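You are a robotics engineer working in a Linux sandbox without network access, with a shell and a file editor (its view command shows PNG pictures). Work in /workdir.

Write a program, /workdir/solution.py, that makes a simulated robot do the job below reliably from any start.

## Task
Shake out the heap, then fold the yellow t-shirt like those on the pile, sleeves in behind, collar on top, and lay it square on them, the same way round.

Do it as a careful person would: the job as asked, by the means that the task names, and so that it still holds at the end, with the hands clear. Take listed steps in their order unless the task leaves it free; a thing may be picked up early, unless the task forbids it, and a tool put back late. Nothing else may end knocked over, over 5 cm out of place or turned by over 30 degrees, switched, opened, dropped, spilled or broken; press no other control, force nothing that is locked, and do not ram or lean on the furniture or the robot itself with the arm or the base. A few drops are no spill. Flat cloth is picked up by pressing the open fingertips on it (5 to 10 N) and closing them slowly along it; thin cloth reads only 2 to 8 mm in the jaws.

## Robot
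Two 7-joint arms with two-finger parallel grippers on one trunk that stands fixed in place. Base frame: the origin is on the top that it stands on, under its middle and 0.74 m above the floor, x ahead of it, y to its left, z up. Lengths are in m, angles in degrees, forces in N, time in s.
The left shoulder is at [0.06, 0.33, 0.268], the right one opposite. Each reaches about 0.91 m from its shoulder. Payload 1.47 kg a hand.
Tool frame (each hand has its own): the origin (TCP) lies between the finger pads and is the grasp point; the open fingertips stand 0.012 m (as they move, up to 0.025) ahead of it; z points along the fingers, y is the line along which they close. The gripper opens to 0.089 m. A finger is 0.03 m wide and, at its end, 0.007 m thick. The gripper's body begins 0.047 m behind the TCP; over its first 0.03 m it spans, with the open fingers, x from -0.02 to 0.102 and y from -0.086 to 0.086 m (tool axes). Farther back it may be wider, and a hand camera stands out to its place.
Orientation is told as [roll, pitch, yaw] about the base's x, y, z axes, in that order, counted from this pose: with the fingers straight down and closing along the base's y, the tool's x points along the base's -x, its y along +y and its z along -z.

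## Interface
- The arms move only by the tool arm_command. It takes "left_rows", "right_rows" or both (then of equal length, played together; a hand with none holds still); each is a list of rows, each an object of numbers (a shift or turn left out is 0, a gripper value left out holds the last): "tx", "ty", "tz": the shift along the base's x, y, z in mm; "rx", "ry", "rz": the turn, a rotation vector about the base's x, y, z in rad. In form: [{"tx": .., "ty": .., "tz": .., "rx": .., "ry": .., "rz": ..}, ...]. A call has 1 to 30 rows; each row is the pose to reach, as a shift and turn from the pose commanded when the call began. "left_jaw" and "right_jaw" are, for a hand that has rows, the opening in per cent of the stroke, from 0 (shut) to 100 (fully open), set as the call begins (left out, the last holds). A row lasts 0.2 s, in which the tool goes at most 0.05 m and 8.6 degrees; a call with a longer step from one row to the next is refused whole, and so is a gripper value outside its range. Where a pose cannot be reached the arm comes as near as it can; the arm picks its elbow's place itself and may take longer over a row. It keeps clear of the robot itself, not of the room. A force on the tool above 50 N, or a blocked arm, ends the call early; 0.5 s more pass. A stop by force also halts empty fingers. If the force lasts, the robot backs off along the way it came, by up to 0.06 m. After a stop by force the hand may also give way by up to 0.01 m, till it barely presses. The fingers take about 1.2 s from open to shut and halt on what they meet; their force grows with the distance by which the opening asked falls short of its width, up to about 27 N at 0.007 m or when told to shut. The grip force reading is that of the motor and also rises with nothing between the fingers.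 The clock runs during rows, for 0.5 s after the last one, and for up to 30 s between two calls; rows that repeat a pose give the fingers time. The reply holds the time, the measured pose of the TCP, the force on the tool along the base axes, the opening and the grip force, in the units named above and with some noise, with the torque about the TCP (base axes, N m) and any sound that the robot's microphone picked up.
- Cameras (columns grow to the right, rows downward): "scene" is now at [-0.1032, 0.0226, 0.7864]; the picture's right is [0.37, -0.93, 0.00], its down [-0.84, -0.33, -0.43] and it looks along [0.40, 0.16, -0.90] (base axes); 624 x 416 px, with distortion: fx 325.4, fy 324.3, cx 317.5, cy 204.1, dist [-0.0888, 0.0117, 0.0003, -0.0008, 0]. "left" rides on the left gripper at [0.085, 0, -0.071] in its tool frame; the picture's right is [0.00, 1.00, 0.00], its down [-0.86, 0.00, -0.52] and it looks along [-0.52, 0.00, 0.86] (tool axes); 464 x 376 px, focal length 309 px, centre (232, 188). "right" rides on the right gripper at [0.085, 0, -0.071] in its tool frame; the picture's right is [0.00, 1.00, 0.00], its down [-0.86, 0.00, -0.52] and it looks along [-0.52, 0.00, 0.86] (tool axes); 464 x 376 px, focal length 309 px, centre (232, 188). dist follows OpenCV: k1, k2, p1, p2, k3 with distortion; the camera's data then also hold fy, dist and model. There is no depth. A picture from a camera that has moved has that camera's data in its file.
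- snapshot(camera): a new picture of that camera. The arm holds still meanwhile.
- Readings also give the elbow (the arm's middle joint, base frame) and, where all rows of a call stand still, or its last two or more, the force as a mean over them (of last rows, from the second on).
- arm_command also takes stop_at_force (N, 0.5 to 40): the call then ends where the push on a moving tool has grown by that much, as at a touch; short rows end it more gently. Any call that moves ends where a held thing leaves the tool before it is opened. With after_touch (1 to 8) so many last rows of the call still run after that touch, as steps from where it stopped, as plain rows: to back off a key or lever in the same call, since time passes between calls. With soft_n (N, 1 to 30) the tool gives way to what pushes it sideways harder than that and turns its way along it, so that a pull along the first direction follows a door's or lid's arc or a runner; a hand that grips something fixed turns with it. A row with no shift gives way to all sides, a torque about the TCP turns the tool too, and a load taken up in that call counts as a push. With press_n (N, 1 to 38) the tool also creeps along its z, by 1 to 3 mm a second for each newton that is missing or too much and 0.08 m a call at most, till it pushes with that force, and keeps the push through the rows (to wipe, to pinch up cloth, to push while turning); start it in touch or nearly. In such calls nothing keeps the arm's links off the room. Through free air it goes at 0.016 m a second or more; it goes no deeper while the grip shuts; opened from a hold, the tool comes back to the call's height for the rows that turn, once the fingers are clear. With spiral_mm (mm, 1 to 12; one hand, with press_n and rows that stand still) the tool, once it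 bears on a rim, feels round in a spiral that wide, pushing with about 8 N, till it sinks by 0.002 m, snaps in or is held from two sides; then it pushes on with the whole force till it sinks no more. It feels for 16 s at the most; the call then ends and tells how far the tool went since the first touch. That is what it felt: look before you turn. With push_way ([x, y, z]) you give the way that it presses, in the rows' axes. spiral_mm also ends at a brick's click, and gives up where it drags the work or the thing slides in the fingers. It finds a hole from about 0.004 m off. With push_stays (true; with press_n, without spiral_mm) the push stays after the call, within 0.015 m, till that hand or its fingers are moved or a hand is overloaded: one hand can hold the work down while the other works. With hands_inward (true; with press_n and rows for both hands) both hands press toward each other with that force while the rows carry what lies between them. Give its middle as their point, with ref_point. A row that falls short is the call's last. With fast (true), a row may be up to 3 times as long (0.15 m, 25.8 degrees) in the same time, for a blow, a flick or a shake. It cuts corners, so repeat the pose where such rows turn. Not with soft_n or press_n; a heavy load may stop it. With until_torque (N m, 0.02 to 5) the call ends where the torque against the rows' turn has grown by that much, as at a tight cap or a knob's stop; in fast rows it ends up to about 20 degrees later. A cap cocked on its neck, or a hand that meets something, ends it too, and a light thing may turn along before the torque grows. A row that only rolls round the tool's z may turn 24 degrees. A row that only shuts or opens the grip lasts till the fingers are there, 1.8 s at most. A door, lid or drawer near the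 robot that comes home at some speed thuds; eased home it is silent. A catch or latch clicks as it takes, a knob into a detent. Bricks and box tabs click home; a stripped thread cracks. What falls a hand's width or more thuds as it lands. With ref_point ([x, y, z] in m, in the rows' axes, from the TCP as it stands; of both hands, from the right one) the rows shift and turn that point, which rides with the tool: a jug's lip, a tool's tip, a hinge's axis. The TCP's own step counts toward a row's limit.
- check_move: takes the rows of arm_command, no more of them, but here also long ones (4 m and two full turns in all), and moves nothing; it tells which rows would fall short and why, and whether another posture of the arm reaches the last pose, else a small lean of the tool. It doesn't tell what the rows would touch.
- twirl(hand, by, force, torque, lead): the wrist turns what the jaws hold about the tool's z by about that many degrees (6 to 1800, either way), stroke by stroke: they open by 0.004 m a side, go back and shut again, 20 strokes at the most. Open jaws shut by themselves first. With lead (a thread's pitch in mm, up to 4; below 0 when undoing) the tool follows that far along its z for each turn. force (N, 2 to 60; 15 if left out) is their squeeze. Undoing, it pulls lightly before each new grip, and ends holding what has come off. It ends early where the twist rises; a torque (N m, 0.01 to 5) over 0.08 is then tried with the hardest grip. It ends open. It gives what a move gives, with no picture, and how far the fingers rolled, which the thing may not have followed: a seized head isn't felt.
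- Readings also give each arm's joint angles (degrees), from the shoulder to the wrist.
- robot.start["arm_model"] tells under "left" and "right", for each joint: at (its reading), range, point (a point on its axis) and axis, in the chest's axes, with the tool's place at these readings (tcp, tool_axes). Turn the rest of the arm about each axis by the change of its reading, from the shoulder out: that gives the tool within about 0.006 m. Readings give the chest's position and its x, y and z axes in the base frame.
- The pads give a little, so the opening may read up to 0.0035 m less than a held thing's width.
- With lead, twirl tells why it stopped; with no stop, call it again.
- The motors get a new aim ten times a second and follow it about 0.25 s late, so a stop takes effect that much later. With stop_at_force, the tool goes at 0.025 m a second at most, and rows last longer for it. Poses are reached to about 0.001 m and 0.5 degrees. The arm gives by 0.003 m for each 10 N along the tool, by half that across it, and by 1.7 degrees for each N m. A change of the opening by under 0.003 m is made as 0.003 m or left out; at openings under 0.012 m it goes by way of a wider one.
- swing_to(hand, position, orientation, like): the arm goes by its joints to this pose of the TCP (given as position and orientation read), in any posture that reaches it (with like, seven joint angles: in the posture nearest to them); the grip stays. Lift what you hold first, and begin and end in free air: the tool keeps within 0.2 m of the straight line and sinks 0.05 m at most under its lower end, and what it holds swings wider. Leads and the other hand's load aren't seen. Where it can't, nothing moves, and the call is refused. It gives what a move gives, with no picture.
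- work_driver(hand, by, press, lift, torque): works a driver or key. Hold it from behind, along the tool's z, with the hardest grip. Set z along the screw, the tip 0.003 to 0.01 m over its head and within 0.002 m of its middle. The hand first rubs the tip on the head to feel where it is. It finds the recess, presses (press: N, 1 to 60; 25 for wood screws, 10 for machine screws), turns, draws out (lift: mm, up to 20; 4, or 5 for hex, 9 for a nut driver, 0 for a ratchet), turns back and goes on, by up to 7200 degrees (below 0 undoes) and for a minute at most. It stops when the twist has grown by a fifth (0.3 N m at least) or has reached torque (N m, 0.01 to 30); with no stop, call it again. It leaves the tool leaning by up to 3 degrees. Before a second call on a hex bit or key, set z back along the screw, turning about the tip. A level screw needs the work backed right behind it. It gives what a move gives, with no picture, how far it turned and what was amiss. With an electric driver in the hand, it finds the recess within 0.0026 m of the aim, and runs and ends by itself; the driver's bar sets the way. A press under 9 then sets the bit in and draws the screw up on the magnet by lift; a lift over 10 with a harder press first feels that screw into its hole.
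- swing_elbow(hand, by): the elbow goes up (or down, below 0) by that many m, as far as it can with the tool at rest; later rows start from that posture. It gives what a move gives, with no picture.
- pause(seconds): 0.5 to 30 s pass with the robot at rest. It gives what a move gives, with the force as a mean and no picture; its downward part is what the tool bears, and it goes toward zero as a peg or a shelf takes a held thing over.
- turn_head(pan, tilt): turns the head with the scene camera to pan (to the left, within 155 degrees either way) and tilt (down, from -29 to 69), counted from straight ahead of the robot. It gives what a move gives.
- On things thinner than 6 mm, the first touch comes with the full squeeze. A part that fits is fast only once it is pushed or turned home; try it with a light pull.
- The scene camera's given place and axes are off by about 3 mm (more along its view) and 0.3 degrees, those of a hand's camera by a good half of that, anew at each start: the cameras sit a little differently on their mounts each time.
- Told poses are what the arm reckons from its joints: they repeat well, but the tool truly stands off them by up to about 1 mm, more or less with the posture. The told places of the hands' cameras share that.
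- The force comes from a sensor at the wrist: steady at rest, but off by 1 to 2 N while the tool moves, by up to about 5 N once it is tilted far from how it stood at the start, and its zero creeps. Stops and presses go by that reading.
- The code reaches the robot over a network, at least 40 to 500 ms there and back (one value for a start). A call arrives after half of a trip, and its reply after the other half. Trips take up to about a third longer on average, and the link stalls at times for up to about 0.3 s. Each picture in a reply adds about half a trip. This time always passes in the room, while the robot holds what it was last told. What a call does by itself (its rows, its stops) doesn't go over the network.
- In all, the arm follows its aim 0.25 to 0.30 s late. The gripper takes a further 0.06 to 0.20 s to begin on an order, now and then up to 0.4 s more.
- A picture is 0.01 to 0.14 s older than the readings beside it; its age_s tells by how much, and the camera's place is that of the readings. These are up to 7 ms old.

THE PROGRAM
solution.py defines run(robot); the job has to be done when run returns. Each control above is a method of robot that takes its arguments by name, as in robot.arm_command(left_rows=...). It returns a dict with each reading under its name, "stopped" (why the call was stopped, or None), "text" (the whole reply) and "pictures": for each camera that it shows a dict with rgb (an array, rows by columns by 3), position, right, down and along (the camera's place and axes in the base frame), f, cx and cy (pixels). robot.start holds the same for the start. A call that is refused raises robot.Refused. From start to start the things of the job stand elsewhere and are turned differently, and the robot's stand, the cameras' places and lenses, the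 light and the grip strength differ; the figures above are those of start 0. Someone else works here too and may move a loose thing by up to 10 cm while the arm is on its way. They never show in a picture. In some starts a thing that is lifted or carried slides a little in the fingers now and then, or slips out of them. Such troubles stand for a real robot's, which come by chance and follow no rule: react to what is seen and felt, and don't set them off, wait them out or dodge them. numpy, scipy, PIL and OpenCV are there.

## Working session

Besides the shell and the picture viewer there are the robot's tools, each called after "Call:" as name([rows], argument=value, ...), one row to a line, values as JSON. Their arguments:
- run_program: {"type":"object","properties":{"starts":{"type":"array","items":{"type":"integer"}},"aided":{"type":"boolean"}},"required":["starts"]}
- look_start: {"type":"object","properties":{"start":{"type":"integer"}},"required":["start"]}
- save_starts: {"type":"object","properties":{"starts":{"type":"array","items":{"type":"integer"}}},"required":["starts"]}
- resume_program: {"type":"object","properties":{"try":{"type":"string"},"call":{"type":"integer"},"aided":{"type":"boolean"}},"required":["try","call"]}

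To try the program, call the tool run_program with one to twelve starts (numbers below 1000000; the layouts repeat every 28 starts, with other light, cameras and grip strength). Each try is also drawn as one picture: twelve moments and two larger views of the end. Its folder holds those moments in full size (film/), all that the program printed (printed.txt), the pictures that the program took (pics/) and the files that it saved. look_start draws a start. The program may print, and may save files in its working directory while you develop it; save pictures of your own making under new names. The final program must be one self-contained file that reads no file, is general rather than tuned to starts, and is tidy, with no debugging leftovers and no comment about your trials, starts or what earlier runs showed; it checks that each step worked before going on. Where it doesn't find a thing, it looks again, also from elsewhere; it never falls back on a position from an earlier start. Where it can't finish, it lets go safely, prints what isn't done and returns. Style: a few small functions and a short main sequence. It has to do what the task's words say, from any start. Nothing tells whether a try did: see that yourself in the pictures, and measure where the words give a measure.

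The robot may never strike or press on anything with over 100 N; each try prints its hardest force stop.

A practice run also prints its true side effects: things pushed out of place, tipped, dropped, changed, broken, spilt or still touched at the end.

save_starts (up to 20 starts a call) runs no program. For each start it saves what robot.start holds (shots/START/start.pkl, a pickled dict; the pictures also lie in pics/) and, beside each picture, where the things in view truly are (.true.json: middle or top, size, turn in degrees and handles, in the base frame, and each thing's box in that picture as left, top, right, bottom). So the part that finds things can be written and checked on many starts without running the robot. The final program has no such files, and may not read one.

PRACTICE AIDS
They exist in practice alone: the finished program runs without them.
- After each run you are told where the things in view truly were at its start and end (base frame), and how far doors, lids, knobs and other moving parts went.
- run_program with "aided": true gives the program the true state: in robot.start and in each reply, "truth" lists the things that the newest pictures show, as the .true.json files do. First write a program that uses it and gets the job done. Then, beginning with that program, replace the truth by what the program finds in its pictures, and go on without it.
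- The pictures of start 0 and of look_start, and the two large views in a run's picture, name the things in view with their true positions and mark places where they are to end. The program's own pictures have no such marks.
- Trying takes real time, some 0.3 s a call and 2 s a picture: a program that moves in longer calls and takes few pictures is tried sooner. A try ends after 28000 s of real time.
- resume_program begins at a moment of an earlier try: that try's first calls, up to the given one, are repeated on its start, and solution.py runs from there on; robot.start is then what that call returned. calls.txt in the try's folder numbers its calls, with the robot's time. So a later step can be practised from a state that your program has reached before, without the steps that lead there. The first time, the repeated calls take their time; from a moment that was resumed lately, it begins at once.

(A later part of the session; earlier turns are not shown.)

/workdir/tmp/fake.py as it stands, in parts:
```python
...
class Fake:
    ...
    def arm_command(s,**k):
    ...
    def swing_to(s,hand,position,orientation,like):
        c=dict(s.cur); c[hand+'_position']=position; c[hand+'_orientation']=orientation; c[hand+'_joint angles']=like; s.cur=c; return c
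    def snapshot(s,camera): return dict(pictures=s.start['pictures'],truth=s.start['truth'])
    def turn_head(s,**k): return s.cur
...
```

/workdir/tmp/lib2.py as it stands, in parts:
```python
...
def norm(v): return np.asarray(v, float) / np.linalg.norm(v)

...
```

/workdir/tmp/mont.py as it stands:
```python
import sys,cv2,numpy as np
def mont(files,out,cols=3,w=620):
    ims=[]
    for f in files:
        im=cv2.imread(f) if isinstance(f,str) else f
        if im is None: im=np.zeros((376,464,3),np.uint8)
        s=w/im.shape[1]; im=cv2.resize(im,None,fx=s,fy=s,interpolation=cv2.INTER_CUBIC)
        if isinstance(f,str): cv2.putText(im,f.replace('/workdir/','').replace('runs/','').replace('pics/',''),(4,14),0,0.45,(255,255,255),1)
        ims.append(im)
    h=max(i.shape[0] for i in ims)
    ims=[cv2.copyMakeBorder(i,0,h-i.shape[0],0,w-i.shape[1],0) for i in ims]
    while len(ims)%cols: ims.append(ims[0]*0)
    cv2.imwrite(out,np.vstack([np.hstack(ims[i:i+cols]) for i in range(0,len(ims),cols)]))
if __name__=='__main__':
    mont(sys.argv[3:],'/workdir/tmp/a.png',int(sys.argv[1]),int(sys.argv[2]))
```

View /workdir/tmp/a.png

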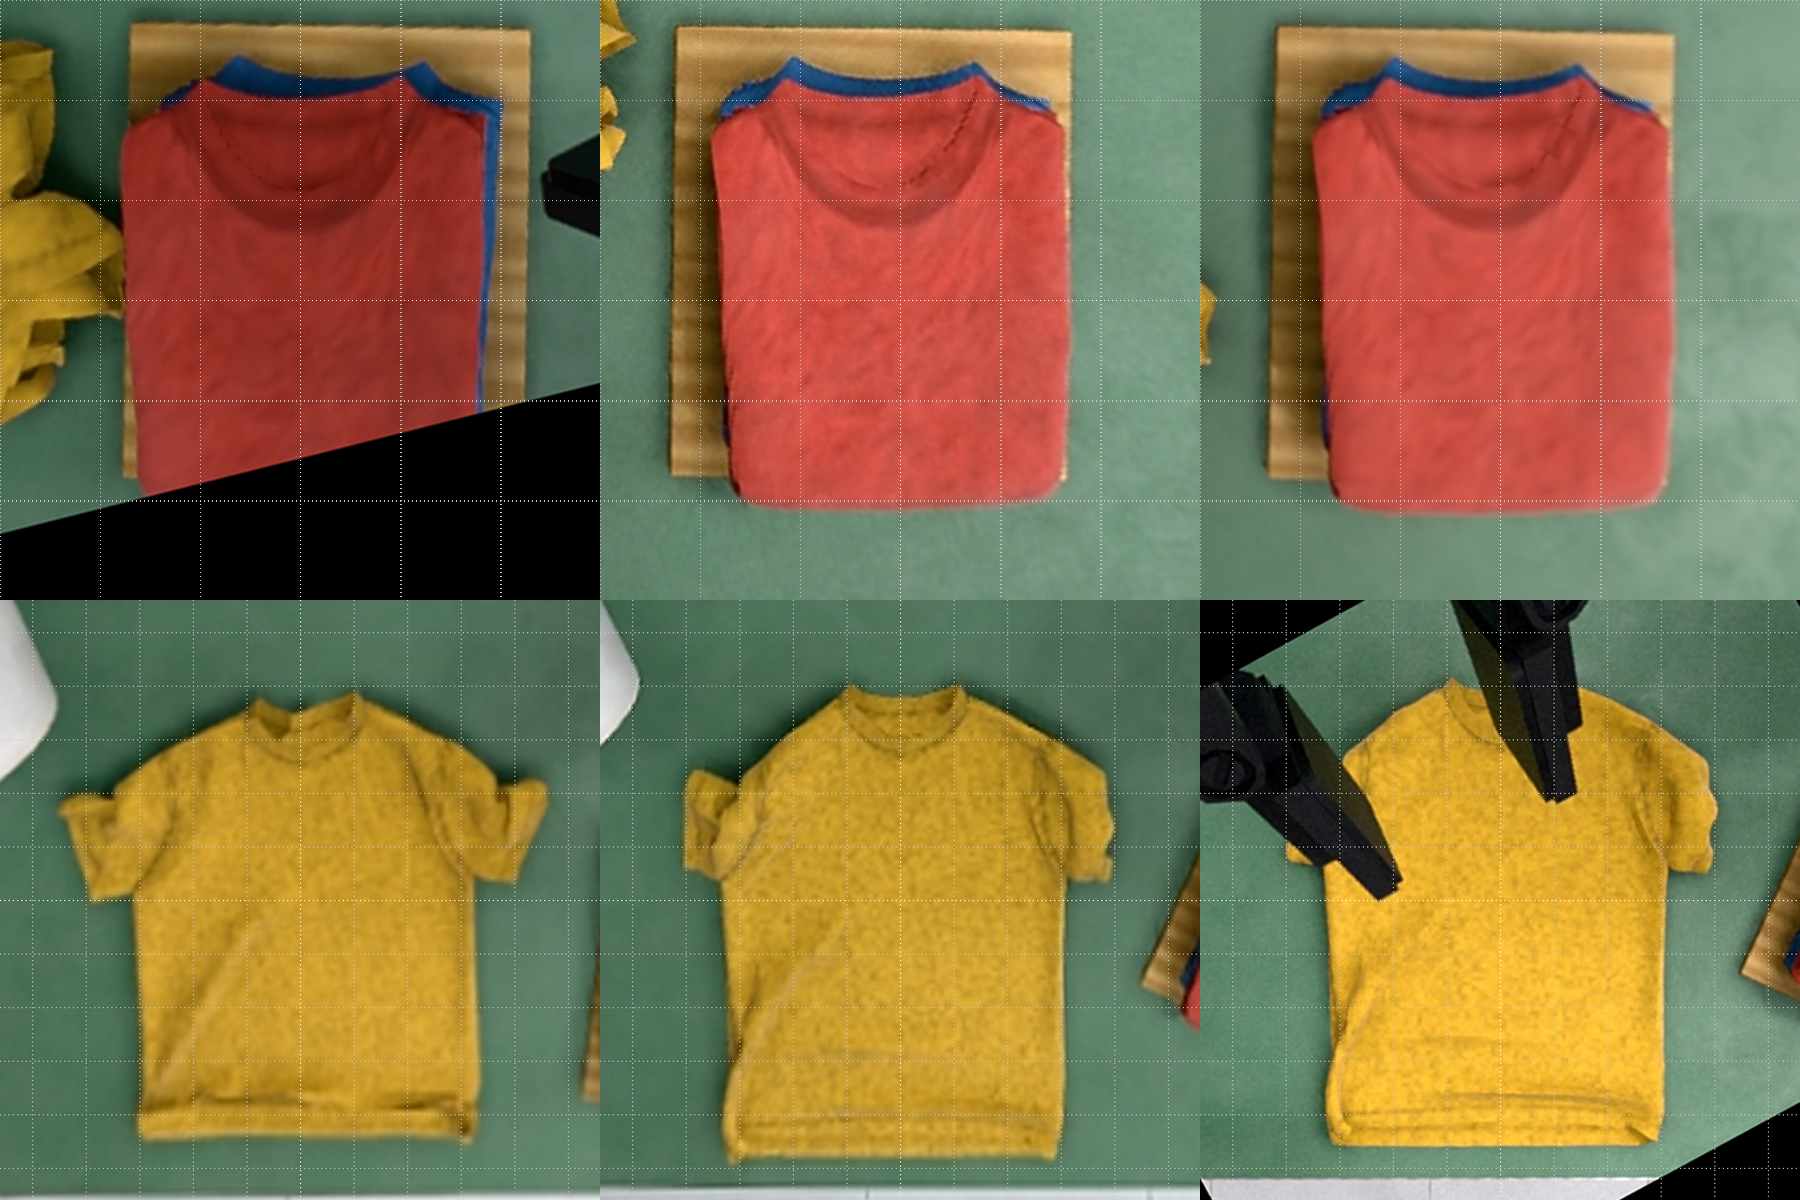

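```bash
mkdir -p /workdir/src; cd /workdir/src; cat > a_base.py <<'EOF'
"""Shake out a t-shirt, fold it like those on the pile and lay it square on them.

Every step is one two-handed hold: pinch the cloth at two spots, let it hang, lay it down.
Held by its corners the shirt is spread face up; held across its middle it falls in half;
held along one side crease that side drops behind, and the other side is turned under as the
shirt is laid on the pile.

Lengths are in m and angles in degrees. A pose on the table is (x, y, angle); points given
in a pose's frame are (along, across). A chart is an array over GRID, seen from above.
"""
import cv2
import numpy as np
from scipy.spatial.transform import Rotation

HANDS = ("left", "right")
SIDE = {"left": 1, "right": -1}
SHOULDER = {hand: np.array([0.06, 0.33 * SIDE[hand], 0.268]) for hand in HANDS}
TIP = 0.024                     # fingertips ahead of the TCP
CAMERA = np.array([0.085, 0, -0.071 - TIP])     # hand camera from the fingertips, tool axes
CAMERA_TILT = 31
HOVER = 0.16                    # fingertip height that clears everything on the table
OPENING = 50                    # per cent of the stroke, for a pinch
RIDGE = 0.022                   # cloth that a pinch draws up from either side

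LENGTH, WIDTH, AREA = 0.44, 0.32, 0.148         # the shirt, spread flat
PILE_LENGTH, PILE_WIDTH, PILE_TOP = 0.229, 0.189, 0.05

CELL = 0.002
XS, YS = np.arange(-0.2, 0.95, CELL), np.arange(-0.65, 0.75, CELL)
GRID = np.stack(np.meshgrid(XS, YS, indexing="ij"), axis=-1)


class Setback(Exception):
    """A step did not work."""


# ---------------------------------------------------------------- geometry

def unit(angle):
    return np.array([np.cos(np.radians(angle)), np.sin(np.radians(angle))])


def azimuth(vector):
    return float(np.degrees(np.arctan2(vector[1], vector[0])))


def wrap(angle):
    return (angle + 180) % 360 - 180


def length(vectors):
    return np.linalg.norm(vectors, axis=-1)


def axes(angle):
    return np.array([unit(angle), unit(angle + 90)])


def place(pose, points):
    """From the pose's frame to the base frame."""
    return np.asarray(points) @ axes(pose[2]) + pose[:2]


def local(pose, points):
    """From the base frame to the pose's frame."""
    return (np.asarray(points) - pose[:2]) @ axes(pose[2]).T


def lattice(along, across):
    return np.stack(np.meshgrid(along, across, indexing="ij"), axis=-1)


def at(chart, points):
    """The chart's values at these points."""
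    cells = np.rint((np.asarray(points) - GRID[0, 0]) / CELL).astype(int)
    return chart[np.clip(cells[..., 0], 0, len(XS) - 1), np.clip(cells[..., 1], 0, len(YS) - 1)]


def blur(chart, sigma):
    return cv2.GaussianBlur(chart.astype(np.float32), (0, 0), sigma / CELL)


def depth_inside(mask):
    """Distance from the mask's border, negative outside."""
    inner, outer = (cv2.distanceTransform(m.astype(np.uint8), cv2.DIST_L2, 5) for m in (mask, ~mask))
    return (inner - outer) * CELL


def cheapest_pose(terms, centre, radius, step, angles, angle_cost=lambda angle: 0):
    """The pose with the least cost, and that cost; each term is (chart, points), taken as a mean."""
    shifts = np.arange(-radius, radius + step / 2, step)
    origins = lattice(shifts, shifts).reshape(-1, 1, 2) + centre
    best, least = None, np.inf
    for angle in angles:
        cost = angle_cost(angle) + sum(at(chart, origins + np.reshape(points, (-1, 2)) @ axes(angle)).mean(axis=1)
                                       for chart, points in terms)
        if cost.min() < least:
            best, least = np.array([*origins[cost.argmin(), 0], angle]), float(cost.min())
    return best, least

EOF
cat > b_arms.py <<'EOF'

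# ---------------------------------------------------------------- moving

def wrist_span(hand, tip, lean):
    """How far from the shoulder the wrist has to be for this fingertip place and lean."""
    tilt = np.radians(length(lean))
    pointing = np.array([*unit(azimuth(lean)) * np.sin(tilt), -np.cos(tilt)])
    arm = tip - (TIP + 0.247) * pointing - SHOULDER[hand]
    along = arm @ pointing
    return np.hypot(along, length(arm - along * pointing) - 0.076)


def reachable_lean(hand, tip, lean):
    """The wished lean, changed as far as a very near or very far place demands."""
    radial = (tip - SHOULDER[hand])[:2]
    outward = radial / length(radial)
    if length(radial) < 0.23:
        return lean - outward * max(0, lean @ outward + (0.23 - length(radial)) * 300)
    for share in np.linspace(0, 1, 101):
        changed = lean + (85 * outward - lean) * share
        if wrist_span(hand, tip, changed) <= 0.615:
            break
    return changed


def lean_rotation(lean):
    return Rotation.from_rotvec([lean[1], -lean[0], 0], degrees=True)


def tool_rotation(turn, lean):
    return lean_rotation(lean) * Rotation.from_euler("xz", [180, turn], degrees=True)


def tool_pose(hand, way):
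    rotation = tool_rotation(way[3], reachable_lean(hand, way[:3], way[4:]))
    return way[:3] - rotation.apply([0, 0, TIP]), rotation


def wrist_turn(hand, point, turn):
    """How far the camera's side is turned from pointing away from the arm's foot."""
    return wrap(turn - azimuth(point[:2] - SHOULDER[hand][:2]))


class Arms:
    """Moves the hands along way points: fingertip x, y, z, the side that the hand's camera
    is on (an azimuth), and the lean of the fingers toward x and y."""

    TOLD_ZERO = Rotation.from_euler("y", 180, degrees=True)

    def __init__(self, robot):
        self.robot, self.reading, self.pose, self.way = robot, robot.start, {}, {}
        self.sync(HANDS)

    def sync(self, hands):
        """Go on from where the hands truly are."""
        for hand in hands:
            position = np.array(self.reading[hand + "_position"], float)
            rotation = Rotation.from_euler("xyz", self.reading[hand + "_orientation"], degrees=True) * self.TOLD_ZERO
            pointing = rotation.apply([0, 0, 1])
            lean = unit(azimuth(pointing)) * np.degrees(np.arccos(np.clip(-pointing[2], -1, 1)))
            turn = azimuth((lean_rotation(lean).inv() * rotation).apply([1, 0, 0]))
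            self.pose[hand] = position, rotation
            self.way[hand] = np.array([*position + TIP * pointing, turn, *lean])

    def holds(self, hand):
        return 0.001 < self.reading[hand + "_finger_gap"] < 0.03

    def pair(self):
        """The middle between the fingertips, the azimuth from right to left, and their distance."""
        left, right = (self.way[hand][:3] for hand in HANDS)
        return (left + right) / 2, 90 + wrap(azimuth(left - right) - 90), length((left - right)[:2])

    def play(self, ways, jaw=None, **options):
        """One row for each way point."""
        for first in range(0, len(next(iter(ways.values()))), 30):
            call = dict(options)
            for hand, points in ways.items():
                position, rotation = self.pose[hand]
                poses = [tool_pose(hand, way) for way in points[first:first + 30]]
                steps = [[*(p - position) * 1000, *(r * rotation.inv()).as_rotvec()] for p, r in poses]
                call[hand + "_rows"] = [dict(zip(("tx", "ty", "tz", "rx", "ry", "rz"), map(float, s))) for s in steps]
                if jaw is not None:
                    call[hand + "_jaw"] = jaw
                self.pose[hand], self.way[hand] = poses[-1], np.array(points[first:first + 30][-1])
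            self.reading = self.robot.arm_command(**call)
            missed = max(length(self.reading[hand + "_position"] - self.pose[hand][0]) for hand in ways) > 0.012
            if missed or self.reading["stopped"] or "press_n" in options or "out of reach" in self.reading["text"]:
                self.sync(ways)
                if "press_n" in options or ("stop_at_force" in options and self.reading["stopped"]):
                    return
                raise Setback("a move of the arms fell short")

    def move(self, paths, step=0.042, **options):
        """Straight from way point to way point, the hands in step; what a point leaves out is kept."""
        rows, last = {hand: [] for hand in paths}, {hand: self.way[hand] for hand in paths}
        shares = np.linspace(0, 1, 31)
        for points in zip(*(np.atleast_2d(path) for path in paths.values())):
            goal = {hand: np.array([*point, *last[hand][len(point):]]) for hand, point in zip(paths, points)}
            effort = np.full(30, 1e-6)
            for hand in paths:
                poses = [tool_pose(hand, last[hand] + (goal[hand] - last[hand]) * share) for share in shares]
                effort = np.maximum(effort, [max(length(p - q) / step, np.degrees((r * s.inv()).magnitude()) / 6.5)
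                                             for (p, r), (q, s) in zip(poses, poses[1:])])
            total = np.r_[0, np.cumsum(effort)]
            for share in np.interp(np.linspace(0, total[-1], int(np.ceil(total[-1])) + 1)[1:], total, shares):
                for hand in paths:
                    rows[hand].append(last[hand] + (goal[hand] - last[hand]) * share)
            last = goal
        self.play(rows, **options)

    def shift(self, hands, by, **options):
        self.move({hand: self.way[hand][:3] + by for hand in hands}, **options)

    def stay(self, hands, rows, **options):
        self.play({hand: [self.way[hand]] * rows for hand in hands}, **options)

    def carry(self, path, span=None, **options):
        """Both hands as a pair through (x, y, z, azimuth of their line[, lean x, lean y])."""
        middle, line, now = self.pair()
        paths, last = {hand: [] for hand in HANDS}, np.array([*middle, line, 0, 0])
        for point in path:
            goal = np.array([*point, 0, 0][:6], float)
            for p in np.linspace(last, goal, int(abs(goal[3] - last[3]) / 15) + 2)[1:]:
                for hand in HANDS:
                    tip = p[:2] + SIDE[hand] * unit(p[3]) * (span or now) / 2
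                    paths[hand].append([*tip, p[2], self.way[hand][3] + p[3] - line, *p[4:]])
            last = goal
        self.move(paths, **options)

    def swing(self, hand, way):
        """Take an empty hand through free air to the way point, elbow up; False if there is no way."""
        position, rotation = tool_pose(hand, np.array(way, float))
        bearing = azimuth(position - SHOULDER[hand])
        like = [-SIDE[hand] * bearing, 0, 0, 100, 0, 80, SIDE[hand] * wrist_turn(hand, position, way[3])]
        orientation = (rotation * self.TOLD_ZERO).as_euler("xyz", degrees=True)
        try:
            self.reading = self.robot.swing_to(hand=hand, position=position.tolist(),
                                               orientation=orientation.tolist(), like=list(map(float, like)))
        except self.robot.Refused:
            return False
        self.sync([hand])
        return length(self.pose[hand][0] - position) < 0.01

    def park(self, hands=HANDS):
        """Out of the scene camera's view of the table, with open fingers."""
        for hand in hands:
            rest = np.array([0.18, 0.68 * SIDE[hand], 0.3])
            if length(self.way[hand][:3] - rest) > 0.02:
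                self.swing(hand, [*rest, 70 * SIDE[hand], 0, 0])

    def picture(self, camera):
        return self.robot.snapshot(camera=camera)["pictures"][camera]

EOF
cat > c_see.py <<'EOF'

# ---------------------------------------------------------------- seeing

def outline(*half):
    """A closed outline, symmetric about its frame's first axis, from one half of its corners."""
    return [*half, *[(along, -across) for along, across in reversed(half)], half[0]]


PILE_OUTLINE = [outline((-0.106, 0.08), (-0.09, 0.087), (0.088, 0.09), (0.111, 0.05), (0.102, 0.02))]
SHOULDERS = [(-0.05, 0.137), (0, 0.053), (-0.013, 0), (0, -0.053), (-0.05, -0.137)]
HEM_OUTLINE = [[(0.13, -WIDTH / 2), (0, -WIDTH / 2), (0, WIDTH / 2), (0.13, WIDTH / 2)]]
FLAT_OUTLINE = [np.add(SHOULDERS, (LENGTH / 2, 0)),
                [(0, -WIDTH / 2), (0.01 - LENGTH / 2, -WIDTH / 2), (0.01 - LENGTH / 2, WIDTH / 2), (0, WIDTH / 2)]]


def from_above(picture, heights, points=GRID):
    """The picture's colours at these points of a surface; black where it doesn't show them."""
    rays = np.dstack([points, np.broadcast_to(heights, points.shape[:2])]) - picture["position"]
    ahead = np.maximum(rays @ picture["along"], 1e-3)
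    x, y = rays @ picture["right"] / ahead, rays @ picture["down"] / ahead
    k1, k2, p1, p2, k3 = picture.get("dist", np.zeros(5))
    r = np.minimum(x * x + y * y, 3)
    radial = 1 + k1 * r + k2 * r ** 2 + k3 * r ** 3
    column = picture["cx"] + picture["f"] * (x * radial + 2 * p1 * x * y + p2 * (r + 2 * x * x))
    row = picture["cy"] + picture.get("fy", picture["f"]) * (y * radial + p1 * (r + 2 * y * y) + 2 * p2 * x * y)
    return cv2.remap(picture["rgb"].astype(np.float32), column.astype(np.float32), row.astype(np.float32),
                     cv2.INTER_LINEAR)


def tidy(mask):
    disc = cv2.getStructuringElement(cv2.MORPH_ELLIPSE, (5, 5))
    closed = cv2.morphologyEx(cv2.morphologyEx(mask.astype(np.uint8), cv2.MORPH_OPEN, disc), cv2.MORPH_CLOSE, disc)
    return closed > 0


def contour_of(mask):
    """The outer border of the mask's largest piece, as cells."""
    contours = cv2.findContours(mask.astype(np.uint8), cv2.RETR_EXTERNAL, cv2.CHAIN_APPROX_NONE)[0]
    return max(contours, key=cv2.contourArea) if contours else np.zeros((1, 1, 2), np.int32)


def filled(contour):
    return cv2.fillPoly(np.zeros(GRID.shape[:2], np.uint8), [contour], 1) > 0


def centre_of(mask):
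    return GRID[mask].mean(axis=0)


def area_of(mask):
    return mask.sum() * CELL ** 2


def is_green(view):
    red, green, blue = np.moveaxis(view, -1, 0)
    return tidy((green > 1.12 * red) & (green > 1.05 * blue) & (green > 30))


def is_red(view):
    red, green, blue = np.moveaxis(view, -1, 0)
    return tidy((green < 0.6 * red) & (green - blue < 0.3 * (red - blue)) & (blue < 0.65 * red) & (red > 60))


def is_yellow(view, region):
    """The shirt's colour, told from the duller, browner board by the yellowest cloth in the region."""
    red, green, blue = np.moveaxis(view + 1, -1, 0)
    hue = (green - blue) / np.maximum(red - blue, 1)
    rough = region & (blue < 0.5 * red) & (hue > 0.55) & (hue < 1.0) & (red > 35)
    if not rough.any():
        return rough
    purity = hue - 0.5 * blue / red
    return tidy(rough & (purity > np.percentile(purity[rough], 60) - 0.11))


def is_shown(view):
    """Neither outside the picture nor behind the black fingers."""
    return cv2.erode((view.max(axis=-1) > 45).astype(np.uint8), np.ones((5, 5))) > 0


def fit_outline(mask, lines, centre, radius, angles, known=True):
    """The pose at which the mask's border best follows the lines (drawn clockwise), and the share that does."""
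    inner, outer = [], []
    for line in lines:
        for start, end in zip(np.array(line), np.array(line[1:])):
            inward = unit(azimuth(end - start) - 90)
            for point in np.linspace(start, end, int(length(end - start) / 0.015) + 3)[1:-1]:
                inner += [point + inward * gap for gap in (0.004, 0.012, 0.025)]
                outer += [point - inward * gap for gap in (0.004, 0.012, 0.025)]
    chart = blur(np.where(known, mask - 0.5, 0), 0.003)
    terms = [(-chart, inner), (chart, outer)]
    pose, _ = cheapest_pose(terms, centre, radius, 0.008, angles)
    pose, cost = cheapest_pose(terms, pose[:2], 0.008, 0.001, pose[2] + np.arange(-4, 4.1, 0.5))
    return pose, -cost


def close_picture(arms, spot, height):
    """A hand camera's picture from straight above the spot, or None if no hand gets there."""
    for hand in sorted(HANDS, key=lambda hand: abs(length(spot - SHOULDER[hand][:2]) - 0.45)):
        bearing = azimuth(spot - SHOULDER[hand][:2])
        for turn in bearing + np.array([0, -40, 40]):
            lean = unit(turn) * CAMERA_TILT
            tip = np.array([*spot - unit(turn) * 0.07 * height, height]) - tool_rotation(turn, lean).apply(CAMERA)
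            if arms.swing(hand, [*tip, turn, *lean]):
                if arms.reading[hand + "_finger_gap"] < 0.085:
                    arms.stay([hand], 1, jaw=100)
                picture = arms.picture(hand)
                arms.park([hand])
                return picture
    return None


class Site:
    """The table and the pile, and what it costs to lay cloth, hold a hand or pinch at each place."""

    def __init__(self, arms):
        self.arms = arms
        arms.park()
        for pan, tilt in ((10, 64), (35, 55), (-25, 55)):
            arms.robot.turn_head(pan=pan, tilt=tilt)
            scene = arms.picture("scene")
            green = is_green(from_above(scene, 0))
            self.table = filled(cv2.convexHull(contour_of(green)))
            if self.find_pile(scene):
                return
        raise Setback("the pile was not found")

    def pile_in(self, picture):
        view = from_above(picture, PILE_TOP - 0.005)
        red = filled(contour_of(is_red(view) & self.table))
        if area_of(red) < 0.02:
            return None
        pose, match = fit_outline(red, PILE_OUTLINE, centre_of(red), 0.024, np.arange(0, 360, 4))
        return pose if match > 0.7 else None

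    def find_pile(self, scene):
        """Fix the pile's pose, whose angle points to the collars, from a scene picture and a close one."""
        rough = self.pile_in(scene)
        if rough is None:
            return False
        close = close_picture(self.arms, rough[:2], 0.42)
        exact = self.pile_in(close) if close else None
        self.pile = rough if exact is None else exact
        self.draw_charts()
        return True

    def draw_charts(self):
        on_pile = (np.abs(local(self.pile, GRID)) < (PILE_LENGTH / 2, PILE_WIDTH / 2)).all(axis=-1)
        self.from_pile, self.from_edge = -depth_inside(on_pile), depth_inside(self.table)
        self.drape = PILE_TOP * np.clip(1 - self.from_pile / 0.05, 0, 1)
        from_post = length(GRID - (0.01, 0))
        from_foot = {hand: length(GRID - SHOULDER[hand][:2]) for hand in HANDS}
        on_robot = (from_post < 0.08) | (np.minimum(*from_foot.values()) < 0.085)
        self.cloth_cost = blur(1.0 * (self.from_pile < 0.02) + 3.0 * ~self.table + 10.0 * on_robot, 0.01)
        self.awkward = ((self.from_pile > -0.025) & (self.from_pile < 0.035)) | (self.from_edge < 0.02)
        ground = blur(self.awkward + 0.1 * on_pile, 0.012)
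        self.hand_cost, self.pinch_cost = {}, {}
        for hand, other in zip(HANDS, reversed(HANDS)):
            cramped = (np.maximum(0.27 - from_foot[hand], 0) + np.maximum(0.28 - from_foot[other], 0)
                       + np.maximum(0.185 - from_post, 0))
            self.hand_cost[hand] = (cramped / 0.08) ** 2 + (np.maximum(from_foot[hand] - 0.55, 0) / 0.35) ** 2
            self.pinch_cost[hand] = ground + 2 * self.hand_cost[hand]

    def look(self):
        """Where the shirt lies, as a mask, and the picture that shows it best."""
        self.arms.park()
        near_table = self.from_edge > -0.02
        picture = self.arms.picture("scene")
        shirt = filled(contour_of(is_yellow(from_above(picture, self.drape + 0.005), near_table)))
        if area_of(shirt) < 0.005:
            raise Setback("the shirt is not to be seen on the table")
        close = close_picture(self.arms, centre_of(shirt), 0.45 if area_of(shirt) < 0.06 else 0.54)
        if close:
            view = from_above(close, self.drape + 0.005)
            around = depth_inside(shirt) > -0.04
            shirt = filled(contour_of(np.where(is_shown(view), is_yellow(view, around), shirt)))
        return shirt, close or picture

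EOF
cd /workdir; cat src/a_base.py src/b_arms.py src/c_see.py > tmp/m.py; cat > tmp/t_pile.py <<'EOF'
import sys,pickle,json,time; sys.path.insert(0,'/workdir/tmp')
from m import *
from mont import mont
L=json.load(open('/workdir/tmp/layouts.json')); ims=[]
for k in range(28):
    st=pickle.load(open(f'/workdir/shots/{k}/start.pkl','rb')); s=Site.__new__(Site)
    sc=st['pictures']['scene']; v=from_above(sc,0); g=is_green(v); s.table=filled(cv2.convexHull(contour_of(g)))
    out=[k]
    for cam in('scene','left'):
        view=from_above(st['pictures'][cam],0.045); red=filled(contour_of(is_red(view)&s.table))
        if area_of(red)<0.03: out.append('-'); continue
        t=time.time(); p,m=fit_outline(red,PILE_OUTLINE,centre_of(red),0.024,np.arange(0,360,4))
        p2,m2=fit_outline(red,PILE_OUTLINE,centre_of(red),0.024,p[2]+180+np.arange(-8,9,4))
        tp=np.array([*L[str(k)]['pile'][:2],L[str(k)]['pile'][2]+90])
        out.append('%s d=%s da=%.1f m=%.2f opp=%.2f t=%.1f'%(cam,np.round(local(tp,p[:2])*1000),wrap(p[2]-tp[2]),m,m2,time.time()-t))
    print(*out)
    im=v.astype(np.uint8)[...,::-1].copy(); cv2.drawContours(im,[contour_of(s.table)],0,(0,0,255),2); ims.append(im[::-1,::-1].copy())
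mont(ims,'/workdir/tmp/a.png',7,270)
EOF
python3 tmp/t_pile.py
```

```text
0 scene d=[-4.  2.] da=1.0 m=0.90 opp=0.86 t=0.1 left d=[0. 5.] da=0.0 m=0.70 opp=0.66 t=0.1
1 scene d=[-6. -1.] da=0.5 m=0.91 opp=0.88 t=0.1 left d=[2. 2.] da=0.0 m=0.92 opp=0.87 t=0.1
2 scene d=[-4.  2.] da=0.5 m=0.91 opp=0.87 t=0.1 left d=[4. 3.] da=0.5 m=0.80 opp=0.75 t=0.1
3 scene d=[-0.  2.] da=0.5 m=0.91 opp=0.87 t=0.1 left d=[2. 2.] da=1.5 m=0.92 opp=0.88 t=0.1
4 scene d=[-2. -7.] da=2.0 m=0.92 opp=0.88 t=0.1 left d=[-2.  1.] da=1.5 m=0.89 opp=0.85 t=0.1
5 scene d=[3. 4.] da=0.5 m=0.88 opp=0.83 t=0.1 left d=[1. 0.] da=0.5 m=0.90 opp=0.86 t=0.1
6 scene d=[-1.  2.] da=1.5 m=0.89 opp=0.86 t=0.1 left d=[ 2. -0.] da=1.0 m=0.92 opp=0.87 t=0.1
7 scene d=[-1.  7.] da=0.5 m=0.92 opp=0.88 t=0.1 left d=[1. 1.] da=1.0 m=0.92 opp=0.87 t=0.1
8 scene d=[ 2. -1.] da=-1.0 m=0.90 opp=0.86 t=0.1 -
9 scene d=[ 7. -2.] da=1.5 m=0.91 opp=0.87 t=0.1 left d=[2. 4.] da=1.0 m=0.89 opp=0.85 t=0.1
10 scene d=[ 3. -2.] da=1.5 m=0.91 opp=0.87 t=0.1 left d=[-4.  2.] da=1.0 m=0.90 opp=0.86 t=0.1
11 scene d=[-1.  4.] da=1.5 m=0.88 opp=0.85 t=0.2 left d=[5. 5.] da=1.0 m=0.92 opp=0.88 t=0.1
12 scene d=[6. 4.] da=2.0 m=0.91 opp=0.87 t=0.1 left d=[2. 3.] da=1.5 m=0.90 opp=0.86 t=0.1
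13 scene d=[-1.  1.] da=1.0 m=0.90 opp=0.86 t=0.1 left d=[1. 4.] da=1.0 m=0.89 opp=0.86 t=0.1
14 scene d=[ 3. -5.] da=2.0 m=0.90 opp=0.87 t=0.1 left d=[3. 6.] da=1.0 m=0.87 opp=0.84 t=0.1
15 scene d=[-3.  0.] da=1.0 m=0.89 opp=0.85 t=0.1 left d=[-0. -0.] da=0.0 m=0.91 opp=0.87 t=0.1
16 scene d=[2. 2.] da=2.0 m=0.80 opp=0.75 t=0.1 left d=[-0. -0.] da=2.0 m=0.85 opp=0.80 t=0.1
17 scene d=[ 4. -4.] da=2.5 m=0.92 opp=0.88 t=0.1 left d=[1. 2.] da=1.0 m=0.92 opp=0.87 t=0.1
18 scene d=[-5. -1.] da=1.5 m=0.90 opp=0.87 t=0.1 left d=[1. 3.] da=0.0 m=0.89 opp=0.85 t=0.1
19 scene d=[-1.  0.] da=2.0 m=0.92 opp=0.88 t=0.1 left d=[-3.  0.] da=2.0 m=0.91 opp=0.88 t=0.1
20 scene d=[-5. -8.] da=0.5 m=0.86 opp=0.83 t=0.1 left d=[0. 1.] da=0.5 m=0.82 opp=0.77 t=0.1
21 scene d=[-2.  3.] da=1.0 m=0.92 opp=0.88 t=0.1 left d=[-0.  2.] da=1.5 m=0.91 opp=0.87 t=0.1
22 scene d=[3. 5.] da=1.0 m=0.91 opp=0.87 t=0.1 left d=[-2. -1.] da=0.5 m=0.85 opp=0.82 t=0.1
23 scene d=[1. 5.] da=1.0 m=0.82 opp=0.78 t=0.1 left d=[0. 3.] da=1.5 m=0.88 opp=0.84 t=0.1
24 scene d=[-2. -5.] da=1.0 m=0.92 opp=0.88 t=0.1 left d=[1. 3.] da=1.0 m=0.86 opp=0.84 t=0.1
25 scene d=[ 1. -2.] da=1.0 m=0.92 opp=0.88 t=0.1 left d=[-2.  0.] da=0.0 m=0.73 opp=0.73 t=0.1
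26 scene d=[-1. -0.] da=1.5 m=0.92 opp=0.88 t=0.1 -
27 scene d=[-4.  0.] da=1.5 m=0.91 opp=0.88 t=0.1 left d=[2. 3.] da=1.5 m=0.91 opp=0.87 t=0.1
```

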